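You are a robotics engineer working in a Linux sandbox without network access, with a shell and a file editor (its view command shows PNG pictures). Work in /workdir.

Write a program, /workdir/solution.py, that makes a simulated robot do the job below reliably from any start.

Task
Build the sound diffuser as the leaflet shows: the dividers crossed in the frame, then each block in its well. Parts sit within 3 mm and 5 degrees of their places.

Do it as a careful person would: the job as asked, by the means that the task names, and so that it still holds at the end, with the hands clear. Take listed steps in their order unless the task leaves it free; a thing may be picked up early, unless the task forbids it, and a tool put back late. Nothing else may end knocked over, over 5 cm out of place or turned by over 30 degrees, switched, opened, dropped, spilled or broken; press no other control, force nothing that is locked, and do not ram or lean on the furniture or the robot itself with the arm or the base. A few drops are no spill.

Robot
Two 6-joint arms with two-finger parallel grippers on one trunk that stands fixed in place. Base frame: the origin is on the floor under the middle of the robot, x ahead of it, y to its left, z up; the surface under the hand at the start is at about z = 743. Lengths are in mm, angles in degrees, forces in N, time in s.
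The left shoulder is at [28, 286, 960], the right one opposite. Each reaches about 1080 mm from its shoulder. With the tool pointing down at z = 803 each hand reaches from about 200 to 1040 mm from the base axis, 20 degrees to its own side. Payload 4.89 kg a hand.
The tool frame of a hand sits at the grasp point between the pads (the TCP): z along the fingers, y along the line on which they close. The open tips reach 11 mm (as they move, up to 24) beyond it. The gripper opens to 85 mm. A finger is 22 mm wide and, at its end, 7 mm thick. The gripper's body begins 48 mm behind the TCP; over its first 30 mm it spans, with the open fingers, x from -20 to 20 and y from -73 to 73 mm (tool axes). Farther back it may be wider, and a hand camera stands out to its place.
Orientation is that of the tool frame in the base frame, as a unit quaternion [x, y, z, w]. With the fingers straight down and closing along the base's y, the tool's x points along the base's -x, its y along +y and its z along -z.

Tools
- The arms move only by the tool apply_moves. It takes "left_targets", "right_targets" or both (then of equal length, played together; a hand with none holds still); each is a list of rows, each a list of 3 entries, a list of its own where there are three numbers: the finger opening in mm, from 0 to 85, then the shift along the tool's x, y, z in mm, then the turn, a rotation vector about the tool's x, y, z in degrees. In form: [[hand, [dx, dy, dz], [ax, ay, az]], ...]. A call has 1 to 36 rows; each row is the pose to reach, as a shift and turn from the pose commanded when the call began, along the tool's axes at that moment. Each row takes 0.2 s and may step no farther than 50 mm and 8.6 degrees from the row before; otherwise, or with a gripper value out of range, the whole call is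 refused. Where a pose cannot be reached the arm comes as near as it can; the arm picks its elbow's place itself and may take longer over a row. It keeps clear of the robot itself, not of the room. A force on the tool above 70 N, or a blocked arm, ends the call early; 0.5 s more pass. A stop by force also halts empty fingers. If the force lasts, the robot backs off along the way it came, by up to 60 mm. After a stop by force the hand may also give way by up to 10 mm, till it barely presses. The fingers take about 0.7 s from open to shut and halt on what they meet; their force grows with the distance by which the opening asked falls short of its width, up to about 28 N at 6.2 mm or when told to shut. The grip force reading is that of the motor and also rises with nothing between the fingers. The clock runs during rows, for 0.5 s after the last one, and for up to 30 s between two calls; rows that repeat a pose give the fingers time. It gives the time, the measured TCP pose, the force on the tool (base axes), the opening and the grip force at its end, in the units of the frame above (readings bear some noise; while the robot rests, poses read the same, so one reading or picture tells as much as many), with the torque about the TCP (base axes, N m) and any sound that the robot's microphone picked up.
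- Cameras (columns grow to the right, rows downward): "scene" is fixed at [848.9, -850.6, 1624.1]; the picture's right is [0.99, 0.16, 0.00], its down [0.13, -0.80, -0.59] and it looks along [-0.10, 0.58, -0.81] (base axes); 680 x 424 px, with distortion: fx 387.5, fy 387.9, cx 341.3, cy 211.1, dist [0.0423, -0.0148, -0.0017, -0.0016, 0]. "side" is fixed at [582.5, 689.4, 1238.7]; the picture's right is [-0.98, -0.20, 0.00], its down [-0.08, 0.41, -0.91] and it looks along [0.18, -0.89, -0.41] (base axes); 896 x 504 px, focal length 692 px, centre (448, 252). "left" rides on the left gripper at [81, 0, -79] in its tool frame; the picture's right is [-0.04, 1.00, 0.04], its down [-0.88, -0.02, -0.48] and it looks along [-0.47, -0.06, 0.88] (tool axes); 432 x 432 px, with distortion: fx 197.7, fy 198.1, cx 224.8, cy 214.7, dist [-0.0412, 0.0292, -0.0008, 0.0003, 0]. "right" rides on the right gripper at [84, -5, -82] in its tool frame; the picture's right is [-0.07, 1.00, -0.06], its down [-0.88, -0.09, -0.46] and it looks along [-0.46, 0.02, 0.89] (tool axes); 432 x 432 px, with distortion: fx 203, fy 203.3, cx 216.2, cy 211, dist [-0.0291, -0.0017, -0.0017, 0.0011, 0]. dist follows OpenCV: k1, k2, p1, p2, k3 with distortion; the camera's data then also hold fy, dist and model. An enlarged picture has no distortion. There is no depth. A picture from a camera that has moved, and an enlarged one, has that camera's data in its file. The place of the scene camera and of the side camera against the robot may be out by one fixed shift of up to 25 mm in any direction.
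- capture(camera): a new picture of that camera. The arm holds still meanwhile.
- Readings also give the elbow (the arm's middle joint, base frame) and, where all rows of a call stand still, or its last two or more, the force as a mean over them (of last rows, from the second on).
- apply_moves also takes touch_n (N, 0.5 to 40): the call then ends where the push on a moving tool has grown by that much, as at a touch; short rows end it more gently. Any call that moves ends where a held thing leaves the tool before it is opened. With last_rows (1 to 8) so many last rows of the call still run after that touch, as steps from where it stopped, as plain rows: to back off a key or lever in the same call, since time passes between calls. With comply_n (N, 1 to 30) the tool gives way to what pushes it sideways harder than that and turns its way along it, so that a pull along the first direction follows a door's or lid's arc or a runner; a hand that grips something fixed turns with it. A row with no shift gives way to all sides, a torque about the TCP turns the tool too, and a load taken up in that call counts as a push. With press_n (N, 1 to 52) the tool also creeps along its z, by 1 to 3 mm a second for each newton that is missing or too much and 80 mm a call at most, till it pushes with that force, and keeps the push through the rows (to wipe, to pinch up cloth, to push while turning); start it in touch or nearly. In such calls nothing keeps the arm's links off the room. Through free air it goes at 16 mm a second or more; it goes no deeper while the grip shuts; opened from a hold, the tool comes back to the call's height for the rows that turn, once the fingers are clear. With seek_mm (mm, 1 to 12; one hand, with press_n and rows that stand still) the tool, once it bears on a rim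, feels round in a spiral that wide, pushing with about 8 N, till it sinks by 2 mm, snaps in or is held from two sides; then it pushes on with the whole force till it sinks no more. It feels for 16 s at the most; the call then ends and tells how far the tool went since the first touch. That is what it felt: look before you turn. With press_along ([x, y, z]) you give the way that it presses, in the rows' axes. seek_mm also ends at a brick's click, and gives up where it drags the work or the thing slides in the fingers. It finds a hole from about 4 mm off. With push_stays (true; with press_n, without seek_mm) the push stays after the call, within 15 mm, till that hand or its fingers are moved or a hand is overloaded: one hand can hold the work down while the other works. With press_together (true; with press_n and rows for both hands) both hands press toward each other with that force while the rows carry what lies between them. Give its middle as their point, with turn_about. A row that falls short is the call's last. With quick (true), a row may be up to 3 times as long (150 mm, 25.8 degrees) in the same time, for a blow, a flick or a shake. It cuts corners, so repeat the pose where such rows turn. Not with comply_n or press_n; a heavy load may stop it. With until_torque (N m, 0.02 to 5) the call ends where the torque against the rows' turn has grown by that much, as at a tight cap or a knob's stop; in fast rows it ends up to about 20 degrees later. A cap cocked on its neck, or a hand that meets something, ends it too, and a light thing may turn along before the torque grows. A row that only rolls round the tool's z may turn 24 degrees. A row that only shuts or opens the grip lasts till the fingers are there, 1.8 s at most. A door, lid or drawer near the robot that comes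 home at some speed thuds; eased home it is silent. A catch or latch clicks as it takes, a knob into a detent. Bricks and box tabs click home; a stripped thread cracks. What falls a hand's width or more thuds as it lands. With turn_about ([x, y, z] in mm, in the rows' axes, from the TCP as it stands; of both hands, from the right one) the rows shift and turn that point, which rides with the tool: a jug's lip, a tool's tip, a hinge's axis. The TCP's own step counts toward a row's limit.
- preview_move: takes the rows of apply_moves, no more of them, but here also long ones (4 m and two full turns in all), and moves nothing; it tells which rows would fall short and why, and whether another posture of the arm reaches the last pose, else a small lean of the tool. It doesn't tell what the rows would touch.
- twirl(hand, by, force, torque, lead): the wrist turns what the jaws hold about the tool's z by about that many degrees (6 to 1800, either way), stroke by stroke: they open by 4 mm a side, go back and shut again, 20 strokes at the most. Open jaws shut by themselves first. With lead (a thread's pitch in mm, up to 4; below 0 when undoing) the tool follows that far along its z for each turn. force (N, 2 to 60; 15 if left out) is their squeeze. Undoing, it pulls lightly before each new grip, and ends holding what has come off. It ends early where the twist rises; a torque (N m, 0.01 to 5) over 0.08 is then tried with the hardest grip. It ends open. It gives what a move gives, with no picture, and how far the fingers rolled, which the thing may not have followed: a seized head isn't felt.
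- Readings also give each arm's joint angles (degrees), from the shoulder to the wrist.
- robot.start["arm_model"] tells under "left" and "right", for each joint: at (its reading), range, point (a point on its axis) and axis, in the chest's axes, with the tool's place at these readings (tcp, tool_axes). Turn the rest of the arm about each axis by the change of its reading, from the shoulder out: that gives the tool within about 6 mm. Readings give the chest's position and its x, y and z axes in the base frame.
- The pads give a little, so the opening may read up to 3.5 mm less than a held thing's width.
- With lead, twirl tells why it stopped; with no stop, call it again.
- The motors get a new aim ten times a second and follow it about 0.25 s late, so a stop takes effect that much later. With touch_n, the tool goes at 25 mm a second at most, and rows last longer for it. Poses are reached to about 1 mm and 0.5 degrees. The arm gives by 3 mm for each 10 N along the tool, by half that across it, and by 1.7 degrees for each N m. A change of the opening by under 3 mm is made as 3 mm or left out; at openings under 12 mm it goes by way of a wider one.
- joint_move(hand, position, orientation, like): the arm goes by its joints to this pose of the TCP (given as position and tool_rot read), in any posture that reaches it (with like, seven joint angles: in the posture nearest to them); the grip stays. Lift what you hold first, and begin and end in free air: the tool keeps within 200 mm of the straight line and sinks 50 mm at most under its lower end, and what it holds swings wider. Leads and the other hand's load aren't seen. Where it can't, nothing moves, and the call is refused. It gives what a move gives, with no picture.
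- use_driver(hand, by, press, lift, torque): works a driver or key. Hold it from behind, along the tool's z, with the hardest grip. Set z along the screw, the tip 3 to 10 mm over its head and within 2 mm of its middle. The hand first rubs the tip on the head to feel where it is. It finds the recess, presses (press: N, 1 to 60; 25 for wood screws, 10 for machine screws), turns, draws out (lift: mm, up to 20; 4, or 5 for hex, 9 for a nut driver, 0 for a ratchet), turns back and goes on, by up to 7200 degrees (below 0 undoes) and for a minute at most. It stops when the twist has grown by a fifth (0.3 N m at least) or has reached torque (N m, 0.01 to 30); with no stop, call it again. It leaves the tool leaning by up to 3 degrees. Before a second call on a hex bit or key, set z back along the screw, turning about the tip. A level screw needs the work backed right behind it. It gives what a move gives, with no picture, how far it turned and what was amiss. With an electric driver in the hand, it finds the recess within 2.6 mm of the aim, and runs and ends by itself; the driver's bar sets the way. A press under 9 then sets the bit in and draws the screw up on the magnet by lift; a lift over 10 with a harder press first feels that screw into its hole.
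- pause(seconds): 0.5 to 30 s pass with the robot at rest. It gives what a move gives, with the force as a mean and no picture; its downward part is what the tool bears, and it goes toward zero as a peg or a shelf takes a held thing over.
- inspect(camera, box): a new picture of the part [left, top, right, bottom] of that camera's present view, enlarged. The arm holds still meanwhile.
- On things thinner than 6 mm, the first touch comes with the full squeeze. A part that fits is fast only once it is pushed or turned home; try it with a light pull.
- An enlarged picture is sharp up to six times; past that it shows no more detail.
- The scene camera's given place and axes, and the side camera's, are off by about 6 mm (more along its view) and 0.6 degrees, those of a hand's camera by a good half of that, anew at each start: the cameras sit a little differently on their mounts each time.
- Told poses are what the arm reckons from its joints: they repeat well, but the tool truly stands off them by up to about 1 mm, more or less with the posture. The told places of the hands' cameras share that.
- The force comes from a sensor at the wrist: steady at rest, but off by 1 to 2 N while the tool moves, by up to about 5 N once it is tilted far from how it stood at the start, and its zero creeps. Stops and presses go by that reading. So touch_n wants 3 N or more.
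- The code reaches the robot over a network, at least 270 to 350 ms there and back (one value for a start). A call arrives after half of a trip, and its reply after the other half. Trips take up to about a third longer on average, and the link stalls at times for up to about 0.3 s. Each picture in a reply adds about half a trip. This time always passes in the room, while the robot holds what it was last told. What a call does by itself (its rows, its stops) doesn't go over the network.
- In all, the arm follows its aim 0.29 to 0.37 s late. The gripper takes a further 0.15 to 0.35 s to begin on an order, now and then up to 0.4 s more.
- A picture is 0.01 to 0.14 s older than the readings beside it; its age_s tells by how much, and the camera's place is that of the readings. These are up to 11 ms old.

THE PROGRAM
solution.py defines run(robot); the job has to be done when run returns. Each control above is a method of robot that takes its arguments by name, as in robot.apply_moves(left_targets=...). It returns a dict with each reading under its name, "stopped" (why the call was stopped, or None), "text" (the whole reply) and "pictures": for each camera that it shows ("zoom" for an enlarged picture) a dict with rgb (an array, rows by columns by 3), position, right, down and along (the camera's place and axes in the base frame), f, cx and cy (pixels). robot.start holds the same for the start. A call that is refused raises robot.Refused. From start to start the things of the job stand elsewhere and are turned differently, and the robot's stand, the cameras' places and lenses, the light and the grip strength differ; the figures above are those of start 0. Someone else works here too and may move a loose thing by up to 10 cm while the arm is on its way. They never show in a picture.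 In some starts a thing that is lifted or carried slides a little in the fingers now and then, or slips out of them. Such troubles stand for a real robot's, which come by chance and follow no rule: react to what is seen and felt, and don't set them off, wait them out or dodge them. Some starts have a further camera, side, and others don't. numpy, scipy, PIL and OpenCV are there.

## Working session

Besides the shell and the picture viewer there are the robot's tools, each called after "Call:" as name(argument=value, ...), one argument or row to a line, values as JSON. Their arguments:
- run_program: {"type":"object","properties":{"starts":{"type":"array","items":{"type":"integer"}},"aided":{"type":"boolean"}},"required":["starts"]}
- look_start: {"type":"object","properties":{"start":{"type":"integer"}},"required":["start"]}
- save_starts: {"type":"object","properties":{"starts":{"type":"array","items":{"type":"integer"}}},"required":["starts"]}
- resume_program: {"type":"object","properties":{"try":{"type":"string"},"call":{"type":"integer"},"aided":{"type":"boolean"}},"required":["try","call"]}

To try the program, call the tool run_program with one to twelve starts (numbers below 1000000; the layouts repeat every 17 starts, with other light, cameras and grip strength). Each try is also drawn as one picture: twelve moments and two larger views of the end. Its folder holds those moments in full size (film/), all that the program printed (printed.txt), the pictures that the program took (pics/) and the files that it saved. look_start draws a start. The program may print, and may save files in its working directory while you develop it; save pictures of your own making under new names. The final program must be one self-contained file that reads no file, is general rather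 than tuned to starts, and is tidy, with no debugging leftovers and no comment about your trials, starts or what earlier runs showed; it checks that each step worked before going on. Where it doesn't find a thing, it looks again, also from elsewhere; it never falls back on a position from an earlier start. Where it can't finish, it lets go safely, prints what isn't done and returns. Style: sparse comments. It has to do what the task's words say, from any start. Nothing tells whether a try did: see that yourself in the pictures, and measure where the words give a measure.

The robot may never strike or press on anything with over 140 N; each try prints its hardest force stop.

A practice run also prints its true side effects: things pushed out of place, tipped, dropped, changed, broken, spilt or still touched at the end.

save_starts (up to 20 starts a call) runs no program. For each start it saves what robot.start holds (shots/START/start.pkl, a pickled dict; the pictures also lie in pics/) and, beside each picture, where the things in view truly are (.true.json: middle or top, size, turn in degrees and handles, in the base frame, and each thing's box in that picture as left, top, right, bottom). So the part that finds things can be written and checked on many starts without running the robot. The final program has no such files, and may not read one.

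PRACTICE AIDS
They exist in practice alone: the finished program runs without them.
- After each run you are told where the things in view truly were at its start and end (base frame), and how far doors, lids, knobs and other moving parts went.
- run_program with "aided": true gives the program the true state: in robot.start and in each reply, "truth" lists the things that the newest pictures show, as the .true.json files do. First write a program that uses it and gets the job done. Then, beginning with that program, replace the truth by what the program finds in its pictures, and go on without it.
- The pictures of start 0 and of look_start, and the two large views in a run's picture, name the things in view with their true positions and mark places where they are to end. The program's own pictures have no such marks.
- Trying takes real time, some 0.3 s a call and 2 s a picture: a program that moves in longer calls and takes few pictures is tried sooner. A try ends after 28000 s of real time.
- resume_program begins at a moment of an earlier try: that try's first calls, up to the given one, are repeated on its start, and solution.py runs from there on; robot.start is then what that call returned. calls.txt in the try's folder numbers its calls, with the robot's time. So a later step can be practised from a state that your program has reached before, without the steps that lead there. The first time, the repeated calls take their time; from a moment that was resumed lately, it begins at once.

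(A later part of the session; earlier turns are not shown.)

```bash
cd /workdir && cat src/10_geo.py src/20_arm.py
```

```text
"""Builds the sound diffuser: lower dividers, upper dividers, then the blocks as the leaflet's plan shows.

Lengths are in mm, angles in degrees, poses are 4x4 matrices in the base frame.
"""
from contextlib import suppress
from functools import cached_property, lru_cache
from itertools import groupby, islice, product

import cv2
import numpy as np
from scipy.ndimage import gaussian_filter1d, maximum_filter1d
from scipy.optimize import least_squares, linear_sum_assignment
from scipy.spatial.transform import Rotation

# Proportions of the kit; its scale is measured.
PITCH, WALL, FLOOR, INNER, OUTER, SLOT, GROOVE = 49.0, 30.0, 8.0, 95.5, 107.5, 5.8, 5.0
SIZES = {"lower": (199.4, 5.0, 30.0), "upper": (199.4, 5.0, 30.0),
         "short": (42.6, 42.6, 50.0), "medium": (42.6, 42.6, 75.0), "tall": (42.6, 42.6, 100.0)}
DIVIDERS, BLOCKS = ("lower", "upper"), ("short", "medium", "tall")
NUMBERS = {"lower": 3, "upper": 3, "short": 4, "medium": 4, "tall": 4}
CHAMFER, RACK_BASE = 1.5, 6.0
TABLE_GUESS = 743.0
TABLE_TOP = np.array([[-400.0, 420.0], [-620.0, 620.0]])
X, Y, Z = np.eye(3)
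norm = np.linalg.norm


class Trouble(Exception):
    """A step did not work out."""


class NoWay(Trouble):
    """No free way leads to a pose."""


# ---------------------------------------------------------------- geometry

def unit(v):
    return v / norm(v, axis=-1, keepdims=True)


def pose(p=(0, 0, 0), axes=None):
    T = np.eye(4)
    T[:3, 3] = p
    if axes is not None:
        T[:3, :3] = axes
    return T


def twist(x):
    return pose(x[:3], cv2.Rodrigues(np.radians(np.asarray(x[3:], float)))[0])


def untwist(T):
    return np.r_[T[:3, 3], Rotation.from_matrix(T[:3, :3]).as_rotvec(degrees=True)]


def turn(axis, angle):
    return twist(np.r_[0, 0, 0, axis * angle])


def inv(T):
    return pose(-T[:3, :3].T @ T[:3, 3], T[:3, :3].T)


def carry(T, points):
    return points @ T[:3, :3].T + T[:3, 3]


def heading(v):
    return np.degrees(np.arctan2(v[1], v[0]))


def between(A, B, u):
    return A @ twist(u * untwist(inv(A) @ B))


def span(reach, step):
    n = int(round(reach / step))
    return np.arange(-n, n + 1) * step


DOWN, PADS = turn(Y, 180), pose(15 * Z)
CORNERS = np.array(list(product((-1, 1), repeat=3)), float)


def box(centre, half, axes=np.eye(3)):
    """A box is five rows: its three axes, its centre and its half sizes."""
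    return np.vstack([np.transpose(axes), centre, half])[None]


def slab(xs, ys, zs):
    ends = np.array([xs, ys, zs], float)
    return box(ends.mean(1), abs(ends[:, 1] - ends[:, 0]) / 2)


def bar(a, b, side, half_side, half_across):
    along = unit(b - a)
    axes = np.c_[along, side, np.cross(along, side)]
    return box((a + b) / 2, [norm(b - a) / 2, half_side, half_across], axes)


def join(boxes):
    return np.concatenate([np.zeros((0, 5, 3)), *boxes])


def put(T, boxes, grow=0.0):
    out = boxes.copy()
    out[:, :4] = boxes[:, :4] @ T[:3, :3].T
    out[:, 3] += T[:3, 3]
    out[:, 4] += grow
    return out


def corners(boxes):
    return ((CORNERS * boxes[:, 4:5]) @ boxes[:, :3] + boxes[:, 3:4]).reshape(-1, 3)


def clearance(A, B, enough=40.0):
    """Least separation of two sets of boxes; below zero where they overlap."""
    if not len(A) or not len(B):
        return enough
    d = A[:, None, 3] - B[None, :, 3]
    outside = np.maximum(abs(np.einsum("abk,bjk->abj", d, B[:, :3])) - B[:, 4], 0)
    i, j = np.nonzero(norm(outside, axis=2) - norm(A[:, 4], axis=1)[:, None] < enough)
    if not len(i):
        return enough
    a, b = A[i], B[j]
    crossed = np.cross(a[:, :3, None], b[:, None, :3]).reshape(-1, 9, 3)
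    axes = unit(np.concatenate([a[:, :3], b[:, :3], crossed + 1e-9], 1))
    gap = abs(axes @ d[i, j][..., None])
    for c in (a, b):
        gap -= abs(axes @ c[:, :3].transpose(0, 2, 1)) @ c[:, 4, :, None]
    return min(enough, gap.max(1).min())


def inside(points, boxes, margin):
    """Which points lie in one of the boxes or within the margin of it."""
    q = (points - boxes[:, 3:4]) @ boxes[:, :3].transpose(0, 2, 1)
    return (abs(q) < boxes[:, 4:5] + margin).all(2).any(0)


def hidden(eye, points, boxes):
    """Which points lie behind one of the boxes."""
    if not len(boxes) or not len(points):
        return np.zeros(len(points), bool)
    axes = boxes[:, :3].transpose(0, 2, 1)
    start = (eye - boxes[:, 3:4]) @ axes
    rate = 1 / ((points - eye) @ axes + 1e-12)
    mid, half = -start * rate, abs(boxes[:, 4:5] * rate)
    near, far = (mid - half).max(2), (mid + half).min(2)
    return ((near < far) & (near < 1) & (far > 0)).any(0)


# ---------------------------------------------------------------- shapes

class Shape:
    """Points along a thing's edges, and the boxes that fill it."""

    def __init__(self, edges, boxes, scale, copies=1, spacing=3.5):
        points, tangents = [], []
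        for a, b in np.array(edges, float):
            n = max(3, int(norm(b - a) / spacing))
            points.append(a + np.arange(1, n + 1)[:, None] / (n + 1) * (b - a))
            tangents.append(np.tile(unit(b - a), (n, 1)))
        turns = [turn(Z, 360 * k / copies) for k in range(copies)]
        self.points = np.vstack([carry(T, np.vstack(points)) for T in turns]) * scale
        self.tangents = np.vstack([carry(T, np.vstack(tangents)) for T in turns])
        self.boxes = join(put(T, join(boxes)) for T in turns)
        self.boxes[:, 3:] *= scale


def lands(half):
    """The stretches between the three slots."""
    cuts = [-half] + [k * PITCH + s * SLOT / 2 for k in (-1, 0, 1) for s in (-1, 1)] + [half]
    return list(zip(cuts[::2], cuts[1::2]))


@lru_cache(None)
def frame_shape(scale):
    """Its origin is the middle of the rim."""
    back = INNER + GROOVE
    edges = [((OUTER, -OUTER, 0), (OUTER, OUTER, 0))]
    boxes = [slab((back, OUTER), (-OUTER, OUTER), (-WALL - FLOOR, 0))]
    for a, b in lands(INNER):
        edges += [((INNER, a, z), (INNER, b, z)) for z in (0, -WALL)]
        boxes.append(slab((INNER, back + 1), (a, b), (-WALL, 0)))
        for y in (a, b):
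            if abs(y) < INNER:
                edges += [((INNER, y, 0), (back, y, 0)), ((INNER, y, 0), (INNER, y, -WALL / 2))]
    edges += [((back, k * PITCH - SLOT / 2, 0), (back, k * PITCH + SLOT / 2, 0)) for k in (-1, 0, 1)]
    return Shape(edges, boxes, scale, 4, 4.0)


@lru_cache(None)
def part_shape(kind, scale):
    x, y, z = np.array(SIZES[kind]) / 2
    if kind in BLOCKS:
        c = CHAMFER
        edges = [((x, y, c - z), (x, y, z - c))]
        for s in (-1, 1):
            edges += [((x, -y, s * (z - c)), (x, y, s * (z - c))), ((x - c, c - y, s * z), (x - c, y - c, s * z))]
        shape = Shape(edges, [box((0, 0, 0), (x, y, z - c)), box((0, 0, 0), (x - c, y - c, z))], scale, 4)
        shape.boxes = shape.boxes[:2]
        return shape
    top = z if kind == "lower" else -z
    edges = [((-x, y, -top), (x, y, -top)), ((x, -y, z), (x, y, z)), ((x, -y, -z), (x, y, -z))]
    boxes = [slab((0, x), (-y, y), (0, -top))]
    for a, b in lands(x):
        edges.append(((a, y, top), (b, y, top)))
        edges += [((c, y, top), (c, y, -top if abs(c) == x else 0)) for c in (a, b)]
        if b < x:
            edges.append(((b, -y, top), (b, y, top)))
        if a > 0:
            boxes.append(slab((a, b), (-y, y), (-z, z)))
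    return Shape(edges, boxes, scale, 2)


# ---------------------------------------------------------------- arms

def tip_reach(opening):
    """How far the finger tips stand beyond the TCP."""
    return np.sqrt(57.15 ** 2 - (opening / 2 - 6) ** 2) - 33


@lru_cache(None)
def gripper_boxes(opening):
    face, tip = opening / 2, tip_reach(opening)
    boxes = [slab((-20, 20), (-38, 38), (-96, -47)), slab((-38, 38), (-38, 38), (-200, -96)),
             slab((-57, -30), (-19, 19), (-122, -80))]
    for s in (-1, 1):
        knuckle = np.array([0, s * (face + 25), tip - 47])
        crank = np.array([0, s * (58 + opening / 9), -68 - opening * 0.3])
        boxes += [slab((-11, 11), (s * face, s * (face + 7.5)), (tip - 38, tip)),
                  slab((-10, 10), (s * (face + 5), s * (face + 13.5)), (tip - 44, tip - 6)),
                  slab((-20, 20), (s * min(face, 15), s * (face + 22)), (-70, tip - 41)),
                  bar(knuckle, crank, X, 15, 8)]
    return join(boxes)


SCATTER = np.array([0.4, 0.4, 0.4, 0.2, 0.2, 0.2])


class Arm:
    """One arm: its kinematics, its camera, its moves and what it holds."""

    def __init__(self, robot, name, readings):
        self.robot, self.name, self.readings = robot, name, readings
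        model = robot.start["arm_model"][name]
        point, axis = np.array(model["point"]), np.array(model["axis"])
        flat = point - np.outer(point @ axis[1], axis[1])
        self.base = point[0] + robot.start["chest position"]
        self.offset = (point[5] - point[0]) @ axis[1]
        self.upper, self.fore = norm(flat[3] - flat[1]), norm(flat[4] - flat[3])
        self.neck, self.tool = (abs((model["tcp"] - point[5]) @ axis[k]) for k in (5, 6))
        self.side = np.sign(self.base[1])
        self.read(robot.start)
        self.mounts = [inv(self.T) @ camera_pose(robot.start["pictures"][name])]
        self.mount, self.mount_error, self.neutral = self.mounts[0], np.eye(4), None
        self.opening, self.part, self.hold = 85, None, None
        self.aim, self.doubt = self.T, np.diag(SCATTER ** 2)

    def read(self, reply):
        self.readings.update(reply)
        self.T = pose(self.reading("position"), Rotation.from_quat(self.reading("tool_rot")).as_matrix())

    def reading(self, what):
        return np.array(self.readings[f"{self.name}_{what}"], float)

    @property
    def gap(self):
        return float(self.reading("finger_gap"))

    @property
    def camera(self):
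        return self.mount @ self.mount_error

    def outward(self, p):
        """The level direction in which the arm stretches to reach p."""
        d = p[:2] - self.base[:2]
        a = np.arctan2(d[1], d[0]) - np.arcsin(np.clip(self.offset / norm(d), -1, 1))
        return np.array([np.cos(a), np.sin(a), 0])

    def joints(self, T, spare=2.0):
        """Elbow-up joint angles (radians) for a tool pose, or None if it is out of reach."""
        z = T[:3, 2]
        wrist = T[:3, 3] - self.tool * z
        out = self.outward(wrist)
        across = np.array([-out[1], out[0], 0])
        if abs(z @ across) > 0.93:
            return None
        neck = unit(np.array([-z[2] * across[1], z[2] * across[0], z @ out]))
        d = wrist - self.neck * neck - self.offset * across - self.base
        length = norm(d)
        if d @ out < 200 or length > self.upper + self.fore - spare:
            return None
        elbow = np.arccos((length ** 2 - self.upper ** 2 - self.fore ** 2) / (2 * self.upper * self.fore))
        lean = np.arctan2(d @ out, d[2]) - np.arcsin(self.fore * np.sin(elbow) / length)
        pitch = np.arctan2(-neck[2], neck @ out)
        roll = np.arctan2(-T[:3, 1] @ neck, -T[:3, 0] @ neck)
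        if abs(roll) > np.radians(171) or abs(pitch) > np.radians(100):
            return None
        return np.array([np.arctan2(out[1], out[0]), lean, elbow, pitch, np.arcsin(z @ across), roll])

    def chain(self, q):
        out, across = np.array([np.cos(q[0]), np.sin(q[0]), 0]), np.array([-np.sin(q[0]), np.cos(q[0]), 0])
        elbow = self.base + self.upper * (np.sin(q[1]) * out + np.cos(q[1]) * Z)
        end = elbow + self.fore * (np.sin(q[1] + q[2]) * out + np.cos(q[1] + q[2]) * Z)
        neck = np.cos(q[3]) * out - np.sin(q[3]) * Z
        z = np.sin(q[4]) * across - np.cos(q[4]) * (np.sin(q[3]) * out + np.cos(q[3]) * Z)
        y = np.cross(neck, z)
        axes = np.c_[-np.cos(q[5]) * neck - np.sin(q[5]) * y, np.cos(q[5]) * y - np.sin(q[5]) * neck, z]
        T = pose(end + self.offset * across + self.neck * neck + self.tool * z, axes)
        return T, elbow, end, across, neck

    def hand_boxes(self, T, opening):
        eye = self.camera
        housing = box(eye[:3, 3] - 14 * eye[:3, 2], (24, 17, 17), eye[:3, :3])
        fingers = gripper_boxes(int(round(np.clip(opening, 0, 85))))
        return put(T, join([fingers, housing, slab((35, 75), (-12, 12), (-128, -98))]))

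    def link_boxes(self, q):
        T, elbow, end, across, neck = self.chain(q)
        z = T[:3, 2]
        wrist, bend = T[:3, 3] - self.tool * z, end + self.offset * across
        return join([bar(wrist + 45 * z, wrist - 60 * z, neck, 45, 45), bar(wrist, bend - 60 * neck, across, 45, 45),
                     bar(bend, end + 70 * self.side * across, Z, 70, 70), bar(elbow, end, across, 66, 66)])

    def bulk(self, T):
        """The boxes of the hand as it is opened now, and of the arm if its posture is known."""
        q = self.joints(T, 0.001)
        return join([self.hand_boxes(T, self.gap)] + ([] if q is None else [self.link_boxes(q)]))

    def boxes(self, T, opening, spare=0.0):
        q = self.joints(T, spare)
        return None if q is None else join([self.hand_boxes(T, opening), self.link_boxes(q)])

    def retarget(self, aim, stopped):
        """Carries the commanded pose, and the doubt about it, along a move."""
        back = inv(aim) @ self.aim
        A = np.kron(np.eye(2), back[:3, :3])
        A[:3, 3:] = np.radians(np.cross(back[:3, 3], back[:3, :3].T).T)
        drift = norm(untwist(back) / SCATTER) / 500 * np.repeat([1, 0.2], 3) + 0.3 * stopped
        self.aim, self.doubt = aim, A @ self.doubt @ A.T + np.diag((drift * SCATTER) ** 2)

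    def trim(self):
        """In free air the tool scatters about the commanded pose, which tells that pose. False if it was far off."""
        miss, total = untwist(inv(self.aim) @ self.T), self.doubt + np.diag(SCATTER ** 2)
        TRIMS.append(miss)  #dbg
        if miss @ np.linalg.solve(total, miss) > 45:
            note("far off", miss, self.readings["text"][:300])  #dbg
            self.aim, self.doubt = self.T, np.diag((2 * SCATTER) ** 2)
            return False
        gain = self.doubt @ np.linalg.inv(total)
        self.aim, self.doubt = self.aim @ twist(gain @ miss), self.doubt - gain @ self.doubt
        return True

    def play(self, poses, opening=None, **options):
        """Runs the poses as rows; tells why they were stopped, if they were."""
        if opening is not None:
            self.opening = float(min(opening, 85))
        poses = list(poses)
        while poses:
            rows, path = [], [self.aim]
            while poses and len(rows) < 36:
                x = untwist(inv(self.aim) @ poses[0])
                if rows and norm(x[3:]) > 170:
                    break
                rows.append([self.opening, x[:3].tolist(), x[3:].tolist()])
                path.append(twist(untwist(poses.pop(0))))
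            try:
                reply = self.robot.apply_moves(**{f"{self.name}_targets": rows}, **options)
            except self.robot.Refused as refusal:
                raise Trouble(f"a move was refused: {refusal}") from refusal
            self.read(reply)
            if "out of reach" in reply["text"]:
                self.aim, self.doubt = self.T, np.diag((2 * SCATTER) ** 2)
                return "out of reach"
            if reply["stopped"]:
                way = [between(a, b, u) for a, b in zip(path, path[1:]) for u in np.linspace(0, 1, 30)]
                self.retarget(min(way, key=lambda T: norm(untwist(inv(T) @ self.T) / SCATTER)), True)
                if norm(untwist(inv(self.aim) @ self.T) / SCATTER) > 12:
                    self.trim()
                return reply["stopped"]
            self.retarget(path[-1], False)
        return None

    def follow(self, path, step=44.0, settle=0, **options):
        """Moves through the poses, easing in and out."""
        path = [self.aim, *path]
        hops = [untwist(inv(a) @ b) for a, b in zip(path, path[1:])]
        marks = np.cumsum([0] + [max(norm(x[:3]) / step, norm(x[3:]) / min(8.0, step / 2), 1e-6) for x in hops])
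        for n in range(1, 1000):
            speeds = np.minimum(1, np.minimum(np.arange(1, n + 1) / 2, np.arange(n, 0, -1) / 3))
            if speeds.sum() >= marks[-1]:
                break
        at = np.interp(np.cumsum(speeds) / speeds.sum() * marks[-1], marks, np.arange(len(path)))
        poses = [between(path[int(u)], path[int(u) + 1], u % 1) for u in at[:-1]]
        return self.play(poses + [path[-1]] * (1 + settle), **options)

    def shift(self, by, step=30.0, **options):
        return self.follow([pose(by) @ self.aim], step, **options)

    def grip(self, opening):
        self.play([self.aim] * 3, opening)

    def rest(self, seconds=0.5):
        self.read(self.robot.pause(seconds=seconds))

    def look(self, points=None, margin=12):
        """A picture from the hand's camera, enlarged to the points if some are given."""
        lens = self.robot.start["pictures"][self.name]
        full = np.array(lens["rgb"].shape[1::-1])
        low, size = np.zeros(2), full.min()
        if points is not None:
            q = carry(inv(self.T @ self.camera), points)
            uv = np.clip(q[:, :2] / np.maximum(q[:, 2:], 1) * lens["f"] + (lens["cx"], lens["cy"]), 0, full)
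            size = np.clip(np.ptp(uv, axis=0).max() + 2 * margin, size / 6, size)
            low = np.clip((uv.min(0) + uv.max(0) - size) / 2, 0, full - size)
        left, top, size = int(low[0]), int(low[1]), int(size)
        picture = self.robot.inspect(camera=self.name, box=[left, top, left + size, top + size])["pictures"]["zoom"]
        self.T = camera_pose(picture) @ inv(self.mount)
        fingers = put(self.T, gripper_boxes(int(np.clip(self.gap + 1, 0, 85))))
        return View(picture, self.mount_error, fingers, self.neutral)
```

```bash
cd /workdir && cat src/50_cell.py
```

```text
# ---------------------------------------------------------------- the work cell

# Detours: how far the first two joints swing aside half way.
BULGES = ((0, 0), (10, 0), (-10, 0), (0, -10), (20, 0), (-20, 0), (20, -12), (-20, -12), (32, -5), (-32, -5), (0, -25))


class Cell:
    """Both arms, what is known of the table, and free ways through it."""

    def __init__(self, robot):
        self.robot, readings = robot, {}
        self.arms = [Arm(robot, name, readings) for name in ("left", "right")]
        self.frame, self.scale = None, 1.0
        self.leaflet, self.rack = join([]), join([])
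        self.parts, self.plan, self.facing, self.surveyed = [], None, np.eye(4), False

    @property
    def table(self):
        return TABLE_GUESS if self.frame is None else self.frame[2, 3] - (WALL + FLOOR) * self.scale

    @property
    def ground(self):
        """The frame's axes, down on the table."""
        return self.frame @ pose(-Z * (WALL + FLOOR) * self.scale)

    def other(self, arm):
        return self.arms[1 - self.arms.index(arm)]

    def fixtures(self):
        boxes = [slab((250, 1500), (-1200, 1200), (self.table - 100, self.table)), self.leaflet, self.rack]
        if self.frame is not None:
            inner, outer, s = INNER * self.scale, OUTER * self.scale, self.scale
            wall = slab((inner, outer), (-outer, outer), (-50, 0))
            boxes += [put(self.frame @ turn(Z, a), wall) for a in (0, 90, 180, 270)]
            boxes.append(put(self.frame, slab((-inner, inner), (-inner, inner), (-50, -WALL * s))))
            boxes.append(put(self.frame @ self.facing, slab((outer, outer + 16 * s), (-45 * s, 45 * s), (-50, -3))))
            boxes += [put(self.ground, slab((x, 700), (k * 720, k * 900), (0, 700))) for k, x in ((-1, -250), (1, 100))]
        return join(boxes)

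    def screens(self, *skip):
        """What can hide a part from a camera."""
        boxes = [self.leaflet, put(self.frame, frame_shape(self.scale).boxes)]
        return join(boxes + [put(p.T, p.block, 0.5) for p in self.parts if p not in skip and p.T is not None])

    def obstacles(self, arm, skip=()):
        boxes = [self.fixtures()] + [p.boxes for p in self.parts if p not in skip and p.resting]
        boxes += [box((*p.last[:2, 3], self.table), (170, 170, 125)) for p in self.parts if p.T is None]
        if not self.surveyed:
            boxes.append(slab((250, 1500), (-1200, 1200), (self.table, self.table + 115)))
        other = self.other(arm)
        T = self.post(other) if other in skip else other.T
        boxes.append(other.bulk(T))
        if other.part is not None and other not in skip:
            boxes.append(put(T @ other.hold, other.part.block))
        return join(boxes)

    def room(self, arm, T, obstacles, opening=None, spare=2.0):
        """The clearance of the arm and its load at a pose; far below zero if it is out of reach."""
        boxes = arm.boxes(T, arm.gap if opening is None else opening, spare)
        if boxes is None:
            return -999.0
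        if arm.part is not None and opening is None:
            boxes = join([boxes, put(T @ arm.hold, arm.part.block)])
        return clearance(boxes, obstacles)

    def raised(self, arm, T, height):
        """The pose lifted to the height, drawn in as far as the reach needs."""
        for pull in range(0, 200, 5):
            high = pose(Z * max(height - T[2, 3], 0) - pull * arm.outward(T[:3, 3])) @ T
            if arm.joints(high, 0.3) is not None:
                return high
        return None

    def route(self, arm, goal, obstacles):
        """The lowest way to the goal that keeps well clear, also of where loose parts might have been moved to."""
        start = self.raised(arm, arm.aim, 0)
        if start is None:
            return None
        ends = [min(self.room(arm, T, obstacles, spare=0.01), 25) - 1 for T in (start, goal)]
        movable = [p for p in self.parts if p.loose and p.kind in BLOCKS and norm((goal - start)[:2, 3]) > 60]
        doubtful = join(box(p.T[:3, 3], (110, 110, p.half[2])) for p in movable)
        best, best_lack = None, 8.0
        for bulge, height in product(BULGES, [0] + [self.table + h for h in (130, 165, 200, 240, 290, 360)]):
            stops = [self.raised(arm, T, height) for T in (start, goal)]
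            if any(T is None for T in stops) or 0 < height < min(start[2, 3], goal[2, 3]):
                continue
            a, b = (arm.joints(T, 0.3) for T in stops)
            aside = np.radians([*bulge, 0, 0, 0, 0])
            n = int(np.degrees((abs(b - a) + abs(aside)) @ (1, 0.6, 0.3, 0.3, 0.3, 0.1)) / 1.5) + 2
            cruise = [arm.chain(a + u * (b - a) + 4 * u * (1 - u) * aside)[0] for u in np.linspace(0, 1, n)]
            path = [between(start, stops[0], u) for u in np.linspace(0.2, 0.8, 4)] + cruise
            path += [between(stops[1], goal, u) for u in np.linspace(0.2, 1, 5)]
            lack = 3.0 * any(self.room(arm, T, doubtful, spare=0.001) < 8 for T in cruise[::2])
            for T in path[::5] + path:
                if lack >= best_lack:
                    break
                moved = [norm(untwist(inv(end) @ T) * (1, 1, 1, 2, 2, 2)) for end in (start, goal)]
                wanted = min(25, *(max(e, -5) + 0.15 * max(m - 40, 0) for e, m in zip(ends, moved)))
                lack = max(lack, wanted - self.room(arm, T, obstacles, spare=0.001))
            if lack < best_lack:
                best, best_lack = path, lack
            if lack <= 0:
                break
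        return best

    def travel(self, arm, goal, opening=None, alone=True):
        if alone:
            self.park(self.other(arm))
        for _ in range(2):
            path = self.route(arm, goal, self.obstacles(arm))
            if path is None:
                raise NoWay(f"the {arm.name} arm has no free way")
            stopped = arm.follow(path, opening=opening, settle=1)
            if stopped:
                raise Trouble(f"the {arm.name} arm was stopped on its way: {stopped}")
            if arm.trim():
                return

    def post(self, arm):
        """Where an idle hand waits: out of the way, with its camera on the frame."""
        for inward in range(0, 201, 40):
            p = arm.base + (390, -arm.side * inward, 100)
            sight = X - Z if self.frame is None else self.frame[:3, 3] - p
            tilt = np.degrees(np.arctan2(norm(sight[:2]), -sight[2])) - 33
            T = pose(p) @ turn(Z, heading(sight)) @ turn(Y, -tilt) @ DOWN
            if self.room(arm, T, self.fixtures(), 85) > 35:
                break
        return T

    def park(self, arm):
        if norm(arm.aim[:3, 3] - self.post(arm)[:3, 3]) > 20:
            self.travel(arm, self.post(arm), None if arm.part else 85, False)

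    def viewpoint(self, arm, target, distances, tilts, yaws, leans=(0,)):
        """The first free pose that has the target in the clear part of the hand's picture."""
        obstacles = self.obstacles(arm, [self.other(arm)])
        for distance, tilt, yaw, lean in sorted(product(distances, tilts, yaws, leans),
                                                key=lambda c: c[0] + 4 * abs(c[1] - tilts[0]) + abs(c[2] - yaws[0])):
            T = turn(Z, heading(arm.outward(target))) @ turn(Y, -tilt) @ turn(X, lean) @ turn(Z, yaw) @ DOWN
            T[:3, 3] = target - carry(T @ arm.camera, distance * unit(np.array([0, -0.2, 1])))
            if self.room(arm, T, obstacles, 85, spare=4) > 20:
                return T
        return None

    def glance(self, arm, target, distances, tilts, yaws=(0,), points=None):
        """Takes a picture of the target from a free viewpoint; gives a list of no or one view."""
        goal = self.viewpoint(arm, target, distances, tilts, yaws)
        if goal is None:
            return []
        try:
            self.travel(arm, goal, 85)
        except NoWay:
            return []
        return [arm.look(points)]

    def nearest_arms(self, p):
        return sorted(self.arms, key=lambda arm: norm(arm.base - p[:3]))

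    # ------------------------------------------------------------ survey

    def find_frame(self):
        def views():
            for arm in self.arms:
                yield arm.look()
            for tilt, y in product((20, 5), (0, -280, 280)):
                target = np.array([780, y, self.table])
                yield from self.glance(self.nearest_arms(target)[0], target, (480, 540), (tilt, tilt + 10))

        for view in views():
            rough = spot_frame(view)
            if rough is not None and fit_frame(view, rough, 1.0, 21)[1] > 0.55:
                self.frame = rough
                behind = self.ground @ pose(130 * X) @ turn(Y, -60)
                self.leaflet = put(behind, slab((0, 340), (-350, 350), (-150, 0)))
                return
        raise Trouble("the frame was not found")

    def calibrate(self):
        """Sees the frame from many sides, which also tells how the cameras sit. Gives views of all around it."""
        sightings, taken, fronts = [], [], []
        for arm in self.nearest_arms(self.frame[:, 3]):
            shots = [(0, 270, 0, 0), (70, 520, 35, 0), (0, 260, 30, 0), (0, 250, 0, -80), (0, 250, 0, 80),
                     (0, 330, 15, 40), (0, 330, 15, -40), (0, 400, 20, 0)]
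            mine, good = [], 0
            for ahead, distance, tilt, yaw in shots:
                if good >= 5:
                    break
                points = None if ahead else carry(self.frame, CORNERS * (135, 135, 0))
                target, distances = carry(self.frame, ahead * (X + Z / 2)), distance + np.array([0, 40, 80, 130])
                for view in self.glance(arm, target, distances, tilt + np.arange(0, 41, 10), (yaw * arm.side,), points):
                    arm.rest()
                    arm.mounts.append(inv(arm.T) @ view.told)
                    mine.append(view)
                    fronts += [view] if ahead else []
                    rough = spot_frame(view) if len(sightings) < 3 else None
                    T, share = fit_frame(view, self.frame if rough is None else rough, self.scale, 21)
                    note("cal", arm.name, round(share, 2))  #dbg
                    if share > 0.65:
                        good += 1
                        sightings.append((arm, view, T, self.scale))
                        if len(sightings) > 1:
                            self.frame, self.scale, errors = adjust(sightings, self.arms)
                            for each, error in zip(self.arms, errors):
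                                each.mount_error = error
            if good < 3:
                raise Trouble(f"the {arm.name} camera does not make out the frame")
            arm.mount = arm.mount @ twist(np.mean([untwist(inv(arm.mount) @ T) for T in arm.mounts], 0))
            arm.neutral = np.median([view.neutral for view in mine], 0)
            for x, y, yaw in ((-220, 130, 0), (-150, 400, 0), (130, 400, 0), (30, 270, -60)):
                target = carry(self.ground, np.array([x, y * arm.side, 30]))
                mine += self.glance(arm, target, (360, 420), (-10, 0, 10, 20, 30), (yaw * arm.side, 0))
            taken += [(arm, view) for view in mine]
        for arm, view in taken:
            view.T, view.neutral = view.told @ arm.mount_error, arm.neutral
        note("frame", untwist(self.frame), self.scale, self.table, *[untwist(a.mount_error) for a in self.arms])  #dbg
        return [view for _, view in taken], fronts

    def find_tab(self, views):
        """The red tab marks the side of the frame that is up on the leaflet."""
        tab = slab((OUTER * self.scale, (OUTER + 14) * self.scale), (-35, 35), (-35, -5))
        reds = [view.tints[0] - view.tints[1] > 0.4 for view in views]
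        sides = [turn(Z, angle) for angle in (0, 90, 180, 270)]
        places = [put(self.frame @ side, tab) for side in sides]
        shares = [np.hstack([red[view.cover(place)] for view, red in zip(views, reds)]).mean() for place in places]
        note("tab", np.array(shares))  #dbg
        self.facing = sides[np.argmax(shares)]

    def read_leaflet(self, views, fronts):
        """Finds the leaflet and reads which block goes into which well."""
        plane = find_leaflet(self.ground, fronts if len(fronts) > 1 else views)
        self.leaflet = put(plane, slab((0, 330), (-300, 350), (-3, 0)))
        note("leaflet", untwist(inv(self.ground) @ plane @ turn(Y, 60)))  #dbg
        middle, size, reach = np.array([70.0, -130, 0]), 80, np.array([80, 170, 0])
        for tilt, yaw in ((25, 0), (10, 0), (30, 25), (30, -25), (5, 20), (45, 0)):
            target = carry(plane, middle)
            arm = self.nearest_arms(target)[abs(yaw) == 25]
            close = self.glance(arm, target, (330, 380, 440, 520), (tilt, tilt + 10, tilt + 20), (yaw,),
                                carry(plane, middle + CORNERS * reach))
            found, size, plan = read_plan(plane, close or views, middle, reach + 30, 1.0)
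            if close and found is not None:
                enlarged = arm.look(carry(plane, found + CORNERS * (60, 60, 0)))
                found, size, plan = read_plan(plane, [enlarged], found, (65, 65), 0.5)
            note("plan", found, size, plan and "".join((plan[w] or ".")[0] for w in sorted(plan)))  #dbg
            if plan is not None:
                self.plan, width = plan, 5.5 * size
                self.leaflet = put(plane, slab((0, 0.72 * width), found[1] + width * np.array([-0.14, 0.87]), (-6, 0)))
                foot = plane @ turn(Y, 60) @ pose((0, found[1] + 0.365 * width, 0))
                self.leaflet = join([self.leaflet, put(foot, slab((0, 0.4 * width), (-width / 2, width / 2), (-5, 4)))])
                return
            middle, reach = np.array([120.0, -50, 0]), np.array([150, 300, 0])
        raise Trouble("the leaflet's plan could not be read")

    def sight(self, part, T, views, reach=6.0):
        """Fits a resting part in the nearest of the views that have it."""
        p = T[:3, 3]
        views = sorted((view for view in views if view.within(view.project(p), 8)), key=lambda view: -view.density(p))
        return settle(part, T, views[:5], self.screens(part), reach)

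    def circle(self, p, radius, turned=0.0, number=3):
        """Close views of a spot from several sides."""
        views, points = [], p + CORNERS * (radius, radius, 40)
        sides = ((0, -60), (-20, 0), (0, 60), (22, 45), (22, -45), (30, 0), (10, -100), (10, 100))
        for arm, (tilt, yaw) in product(self.nearest_arms(p), sides):
            if len(views) < number and arm.part is None:
                views += self.glance(arm, p, np.arange(4) * 50 + max(270, 2 * radius), tilt + np.arange(0, 61, 10),
                                     (yaw + turned,), points)
        return views

    def gather(self, views, area):
        """Adds the upright parts that the views show. Gives the spots where it was not sure."""
        fits, unsure = [], []
        for kinds in (DIVIDERS, *zip(BLOCKS)):
            parts, wanted = [Part(kind, None, self.scale) for kind in kinds], sum(map(self.missing, kinds))
            rest = pose(Z * (parts[0].half[2] + (RACK_BASE * self.scale if kinds == DIVIDERS else 0)))
            for T in seek(parts[0], self.ground, rest, views, self.screens(), area, wanted + 2) if wanted else ():
                for part in parts:
                    if has_colour(part, T, views, self.screens()):
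                        fits.append((*self.sight(part, T, views), part.kind))
        note("gather", *["%s%.2f" % (kind[0], rating) for _, rating, kind in fits])  #dbg
        for T, rating, kind in sorted(fits, key=lambda fit: -fit[1]):
            found = Part(kind, T, self.scale)
            if self.missing(kind) and clearance(found.boxes, self.screens()) > -2:
                found.T, rating = self.sight(found, T, views, 1.5)
                COLS.append(("G", kind, found.T, rating))  #dbg
                if rating > 0.63:
                    self.parts.append(found)
                else:
                    unsure.append(T[:3, 3])
        return unsure

    def missing(self, kind):
        return NUMBERS[kind] - sum(part.kind == kind for part in self.parts)

    def around(self, p, radius):
        middle = carry(inv(self.ground), p)[:2, None]
        return np.clip(middle + (-radius, radius), TABLE_TOP[:, :1], TABLE_TOP[:, 1:])

    def find_parts(self, views):
        elsewhere = [carry(self.ground, np.array([x, y, 30])) for x, y in product((230, 0, -230), (-430, -200, 0, 270))]
        for p in self.gather(views, TABLE_TOP)[:4] + elsewhere:
            if any(map(self.missing, SIZES)):
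                self.gather(self.circle(p, 130), self.around(p, 190))
        middles = np.array([(inv(self.ground) @ p.T)[:3, 3] for p in self.parts if p.kind in DIVIDERS])
        if not len(middles):
            raise Trouble("the dividers were not found")
        xs, ys = (middles[:, 0].min() - 15, middles[:, 0].max() + 15), np.median(middles[:, 1]) + np.array([-75, 75])
        self.rack = put(self.ground, slab(xs, ys, (0, RACK_BASE * self.scale)))
        for kind in SIZES:
            for _ in range(self.missing(kind)):
                self.parts.append(Part(kind, self.ground, self.scale))
                self.parts[-1].lose()
        self.surveyed = True

    def survey(self):
        self.find_frame()
        views, fronts = self.calibrate()
        self.find_tab(views)
        self.read_leaflet(views, fronts)
        self.find_parts(views)
```

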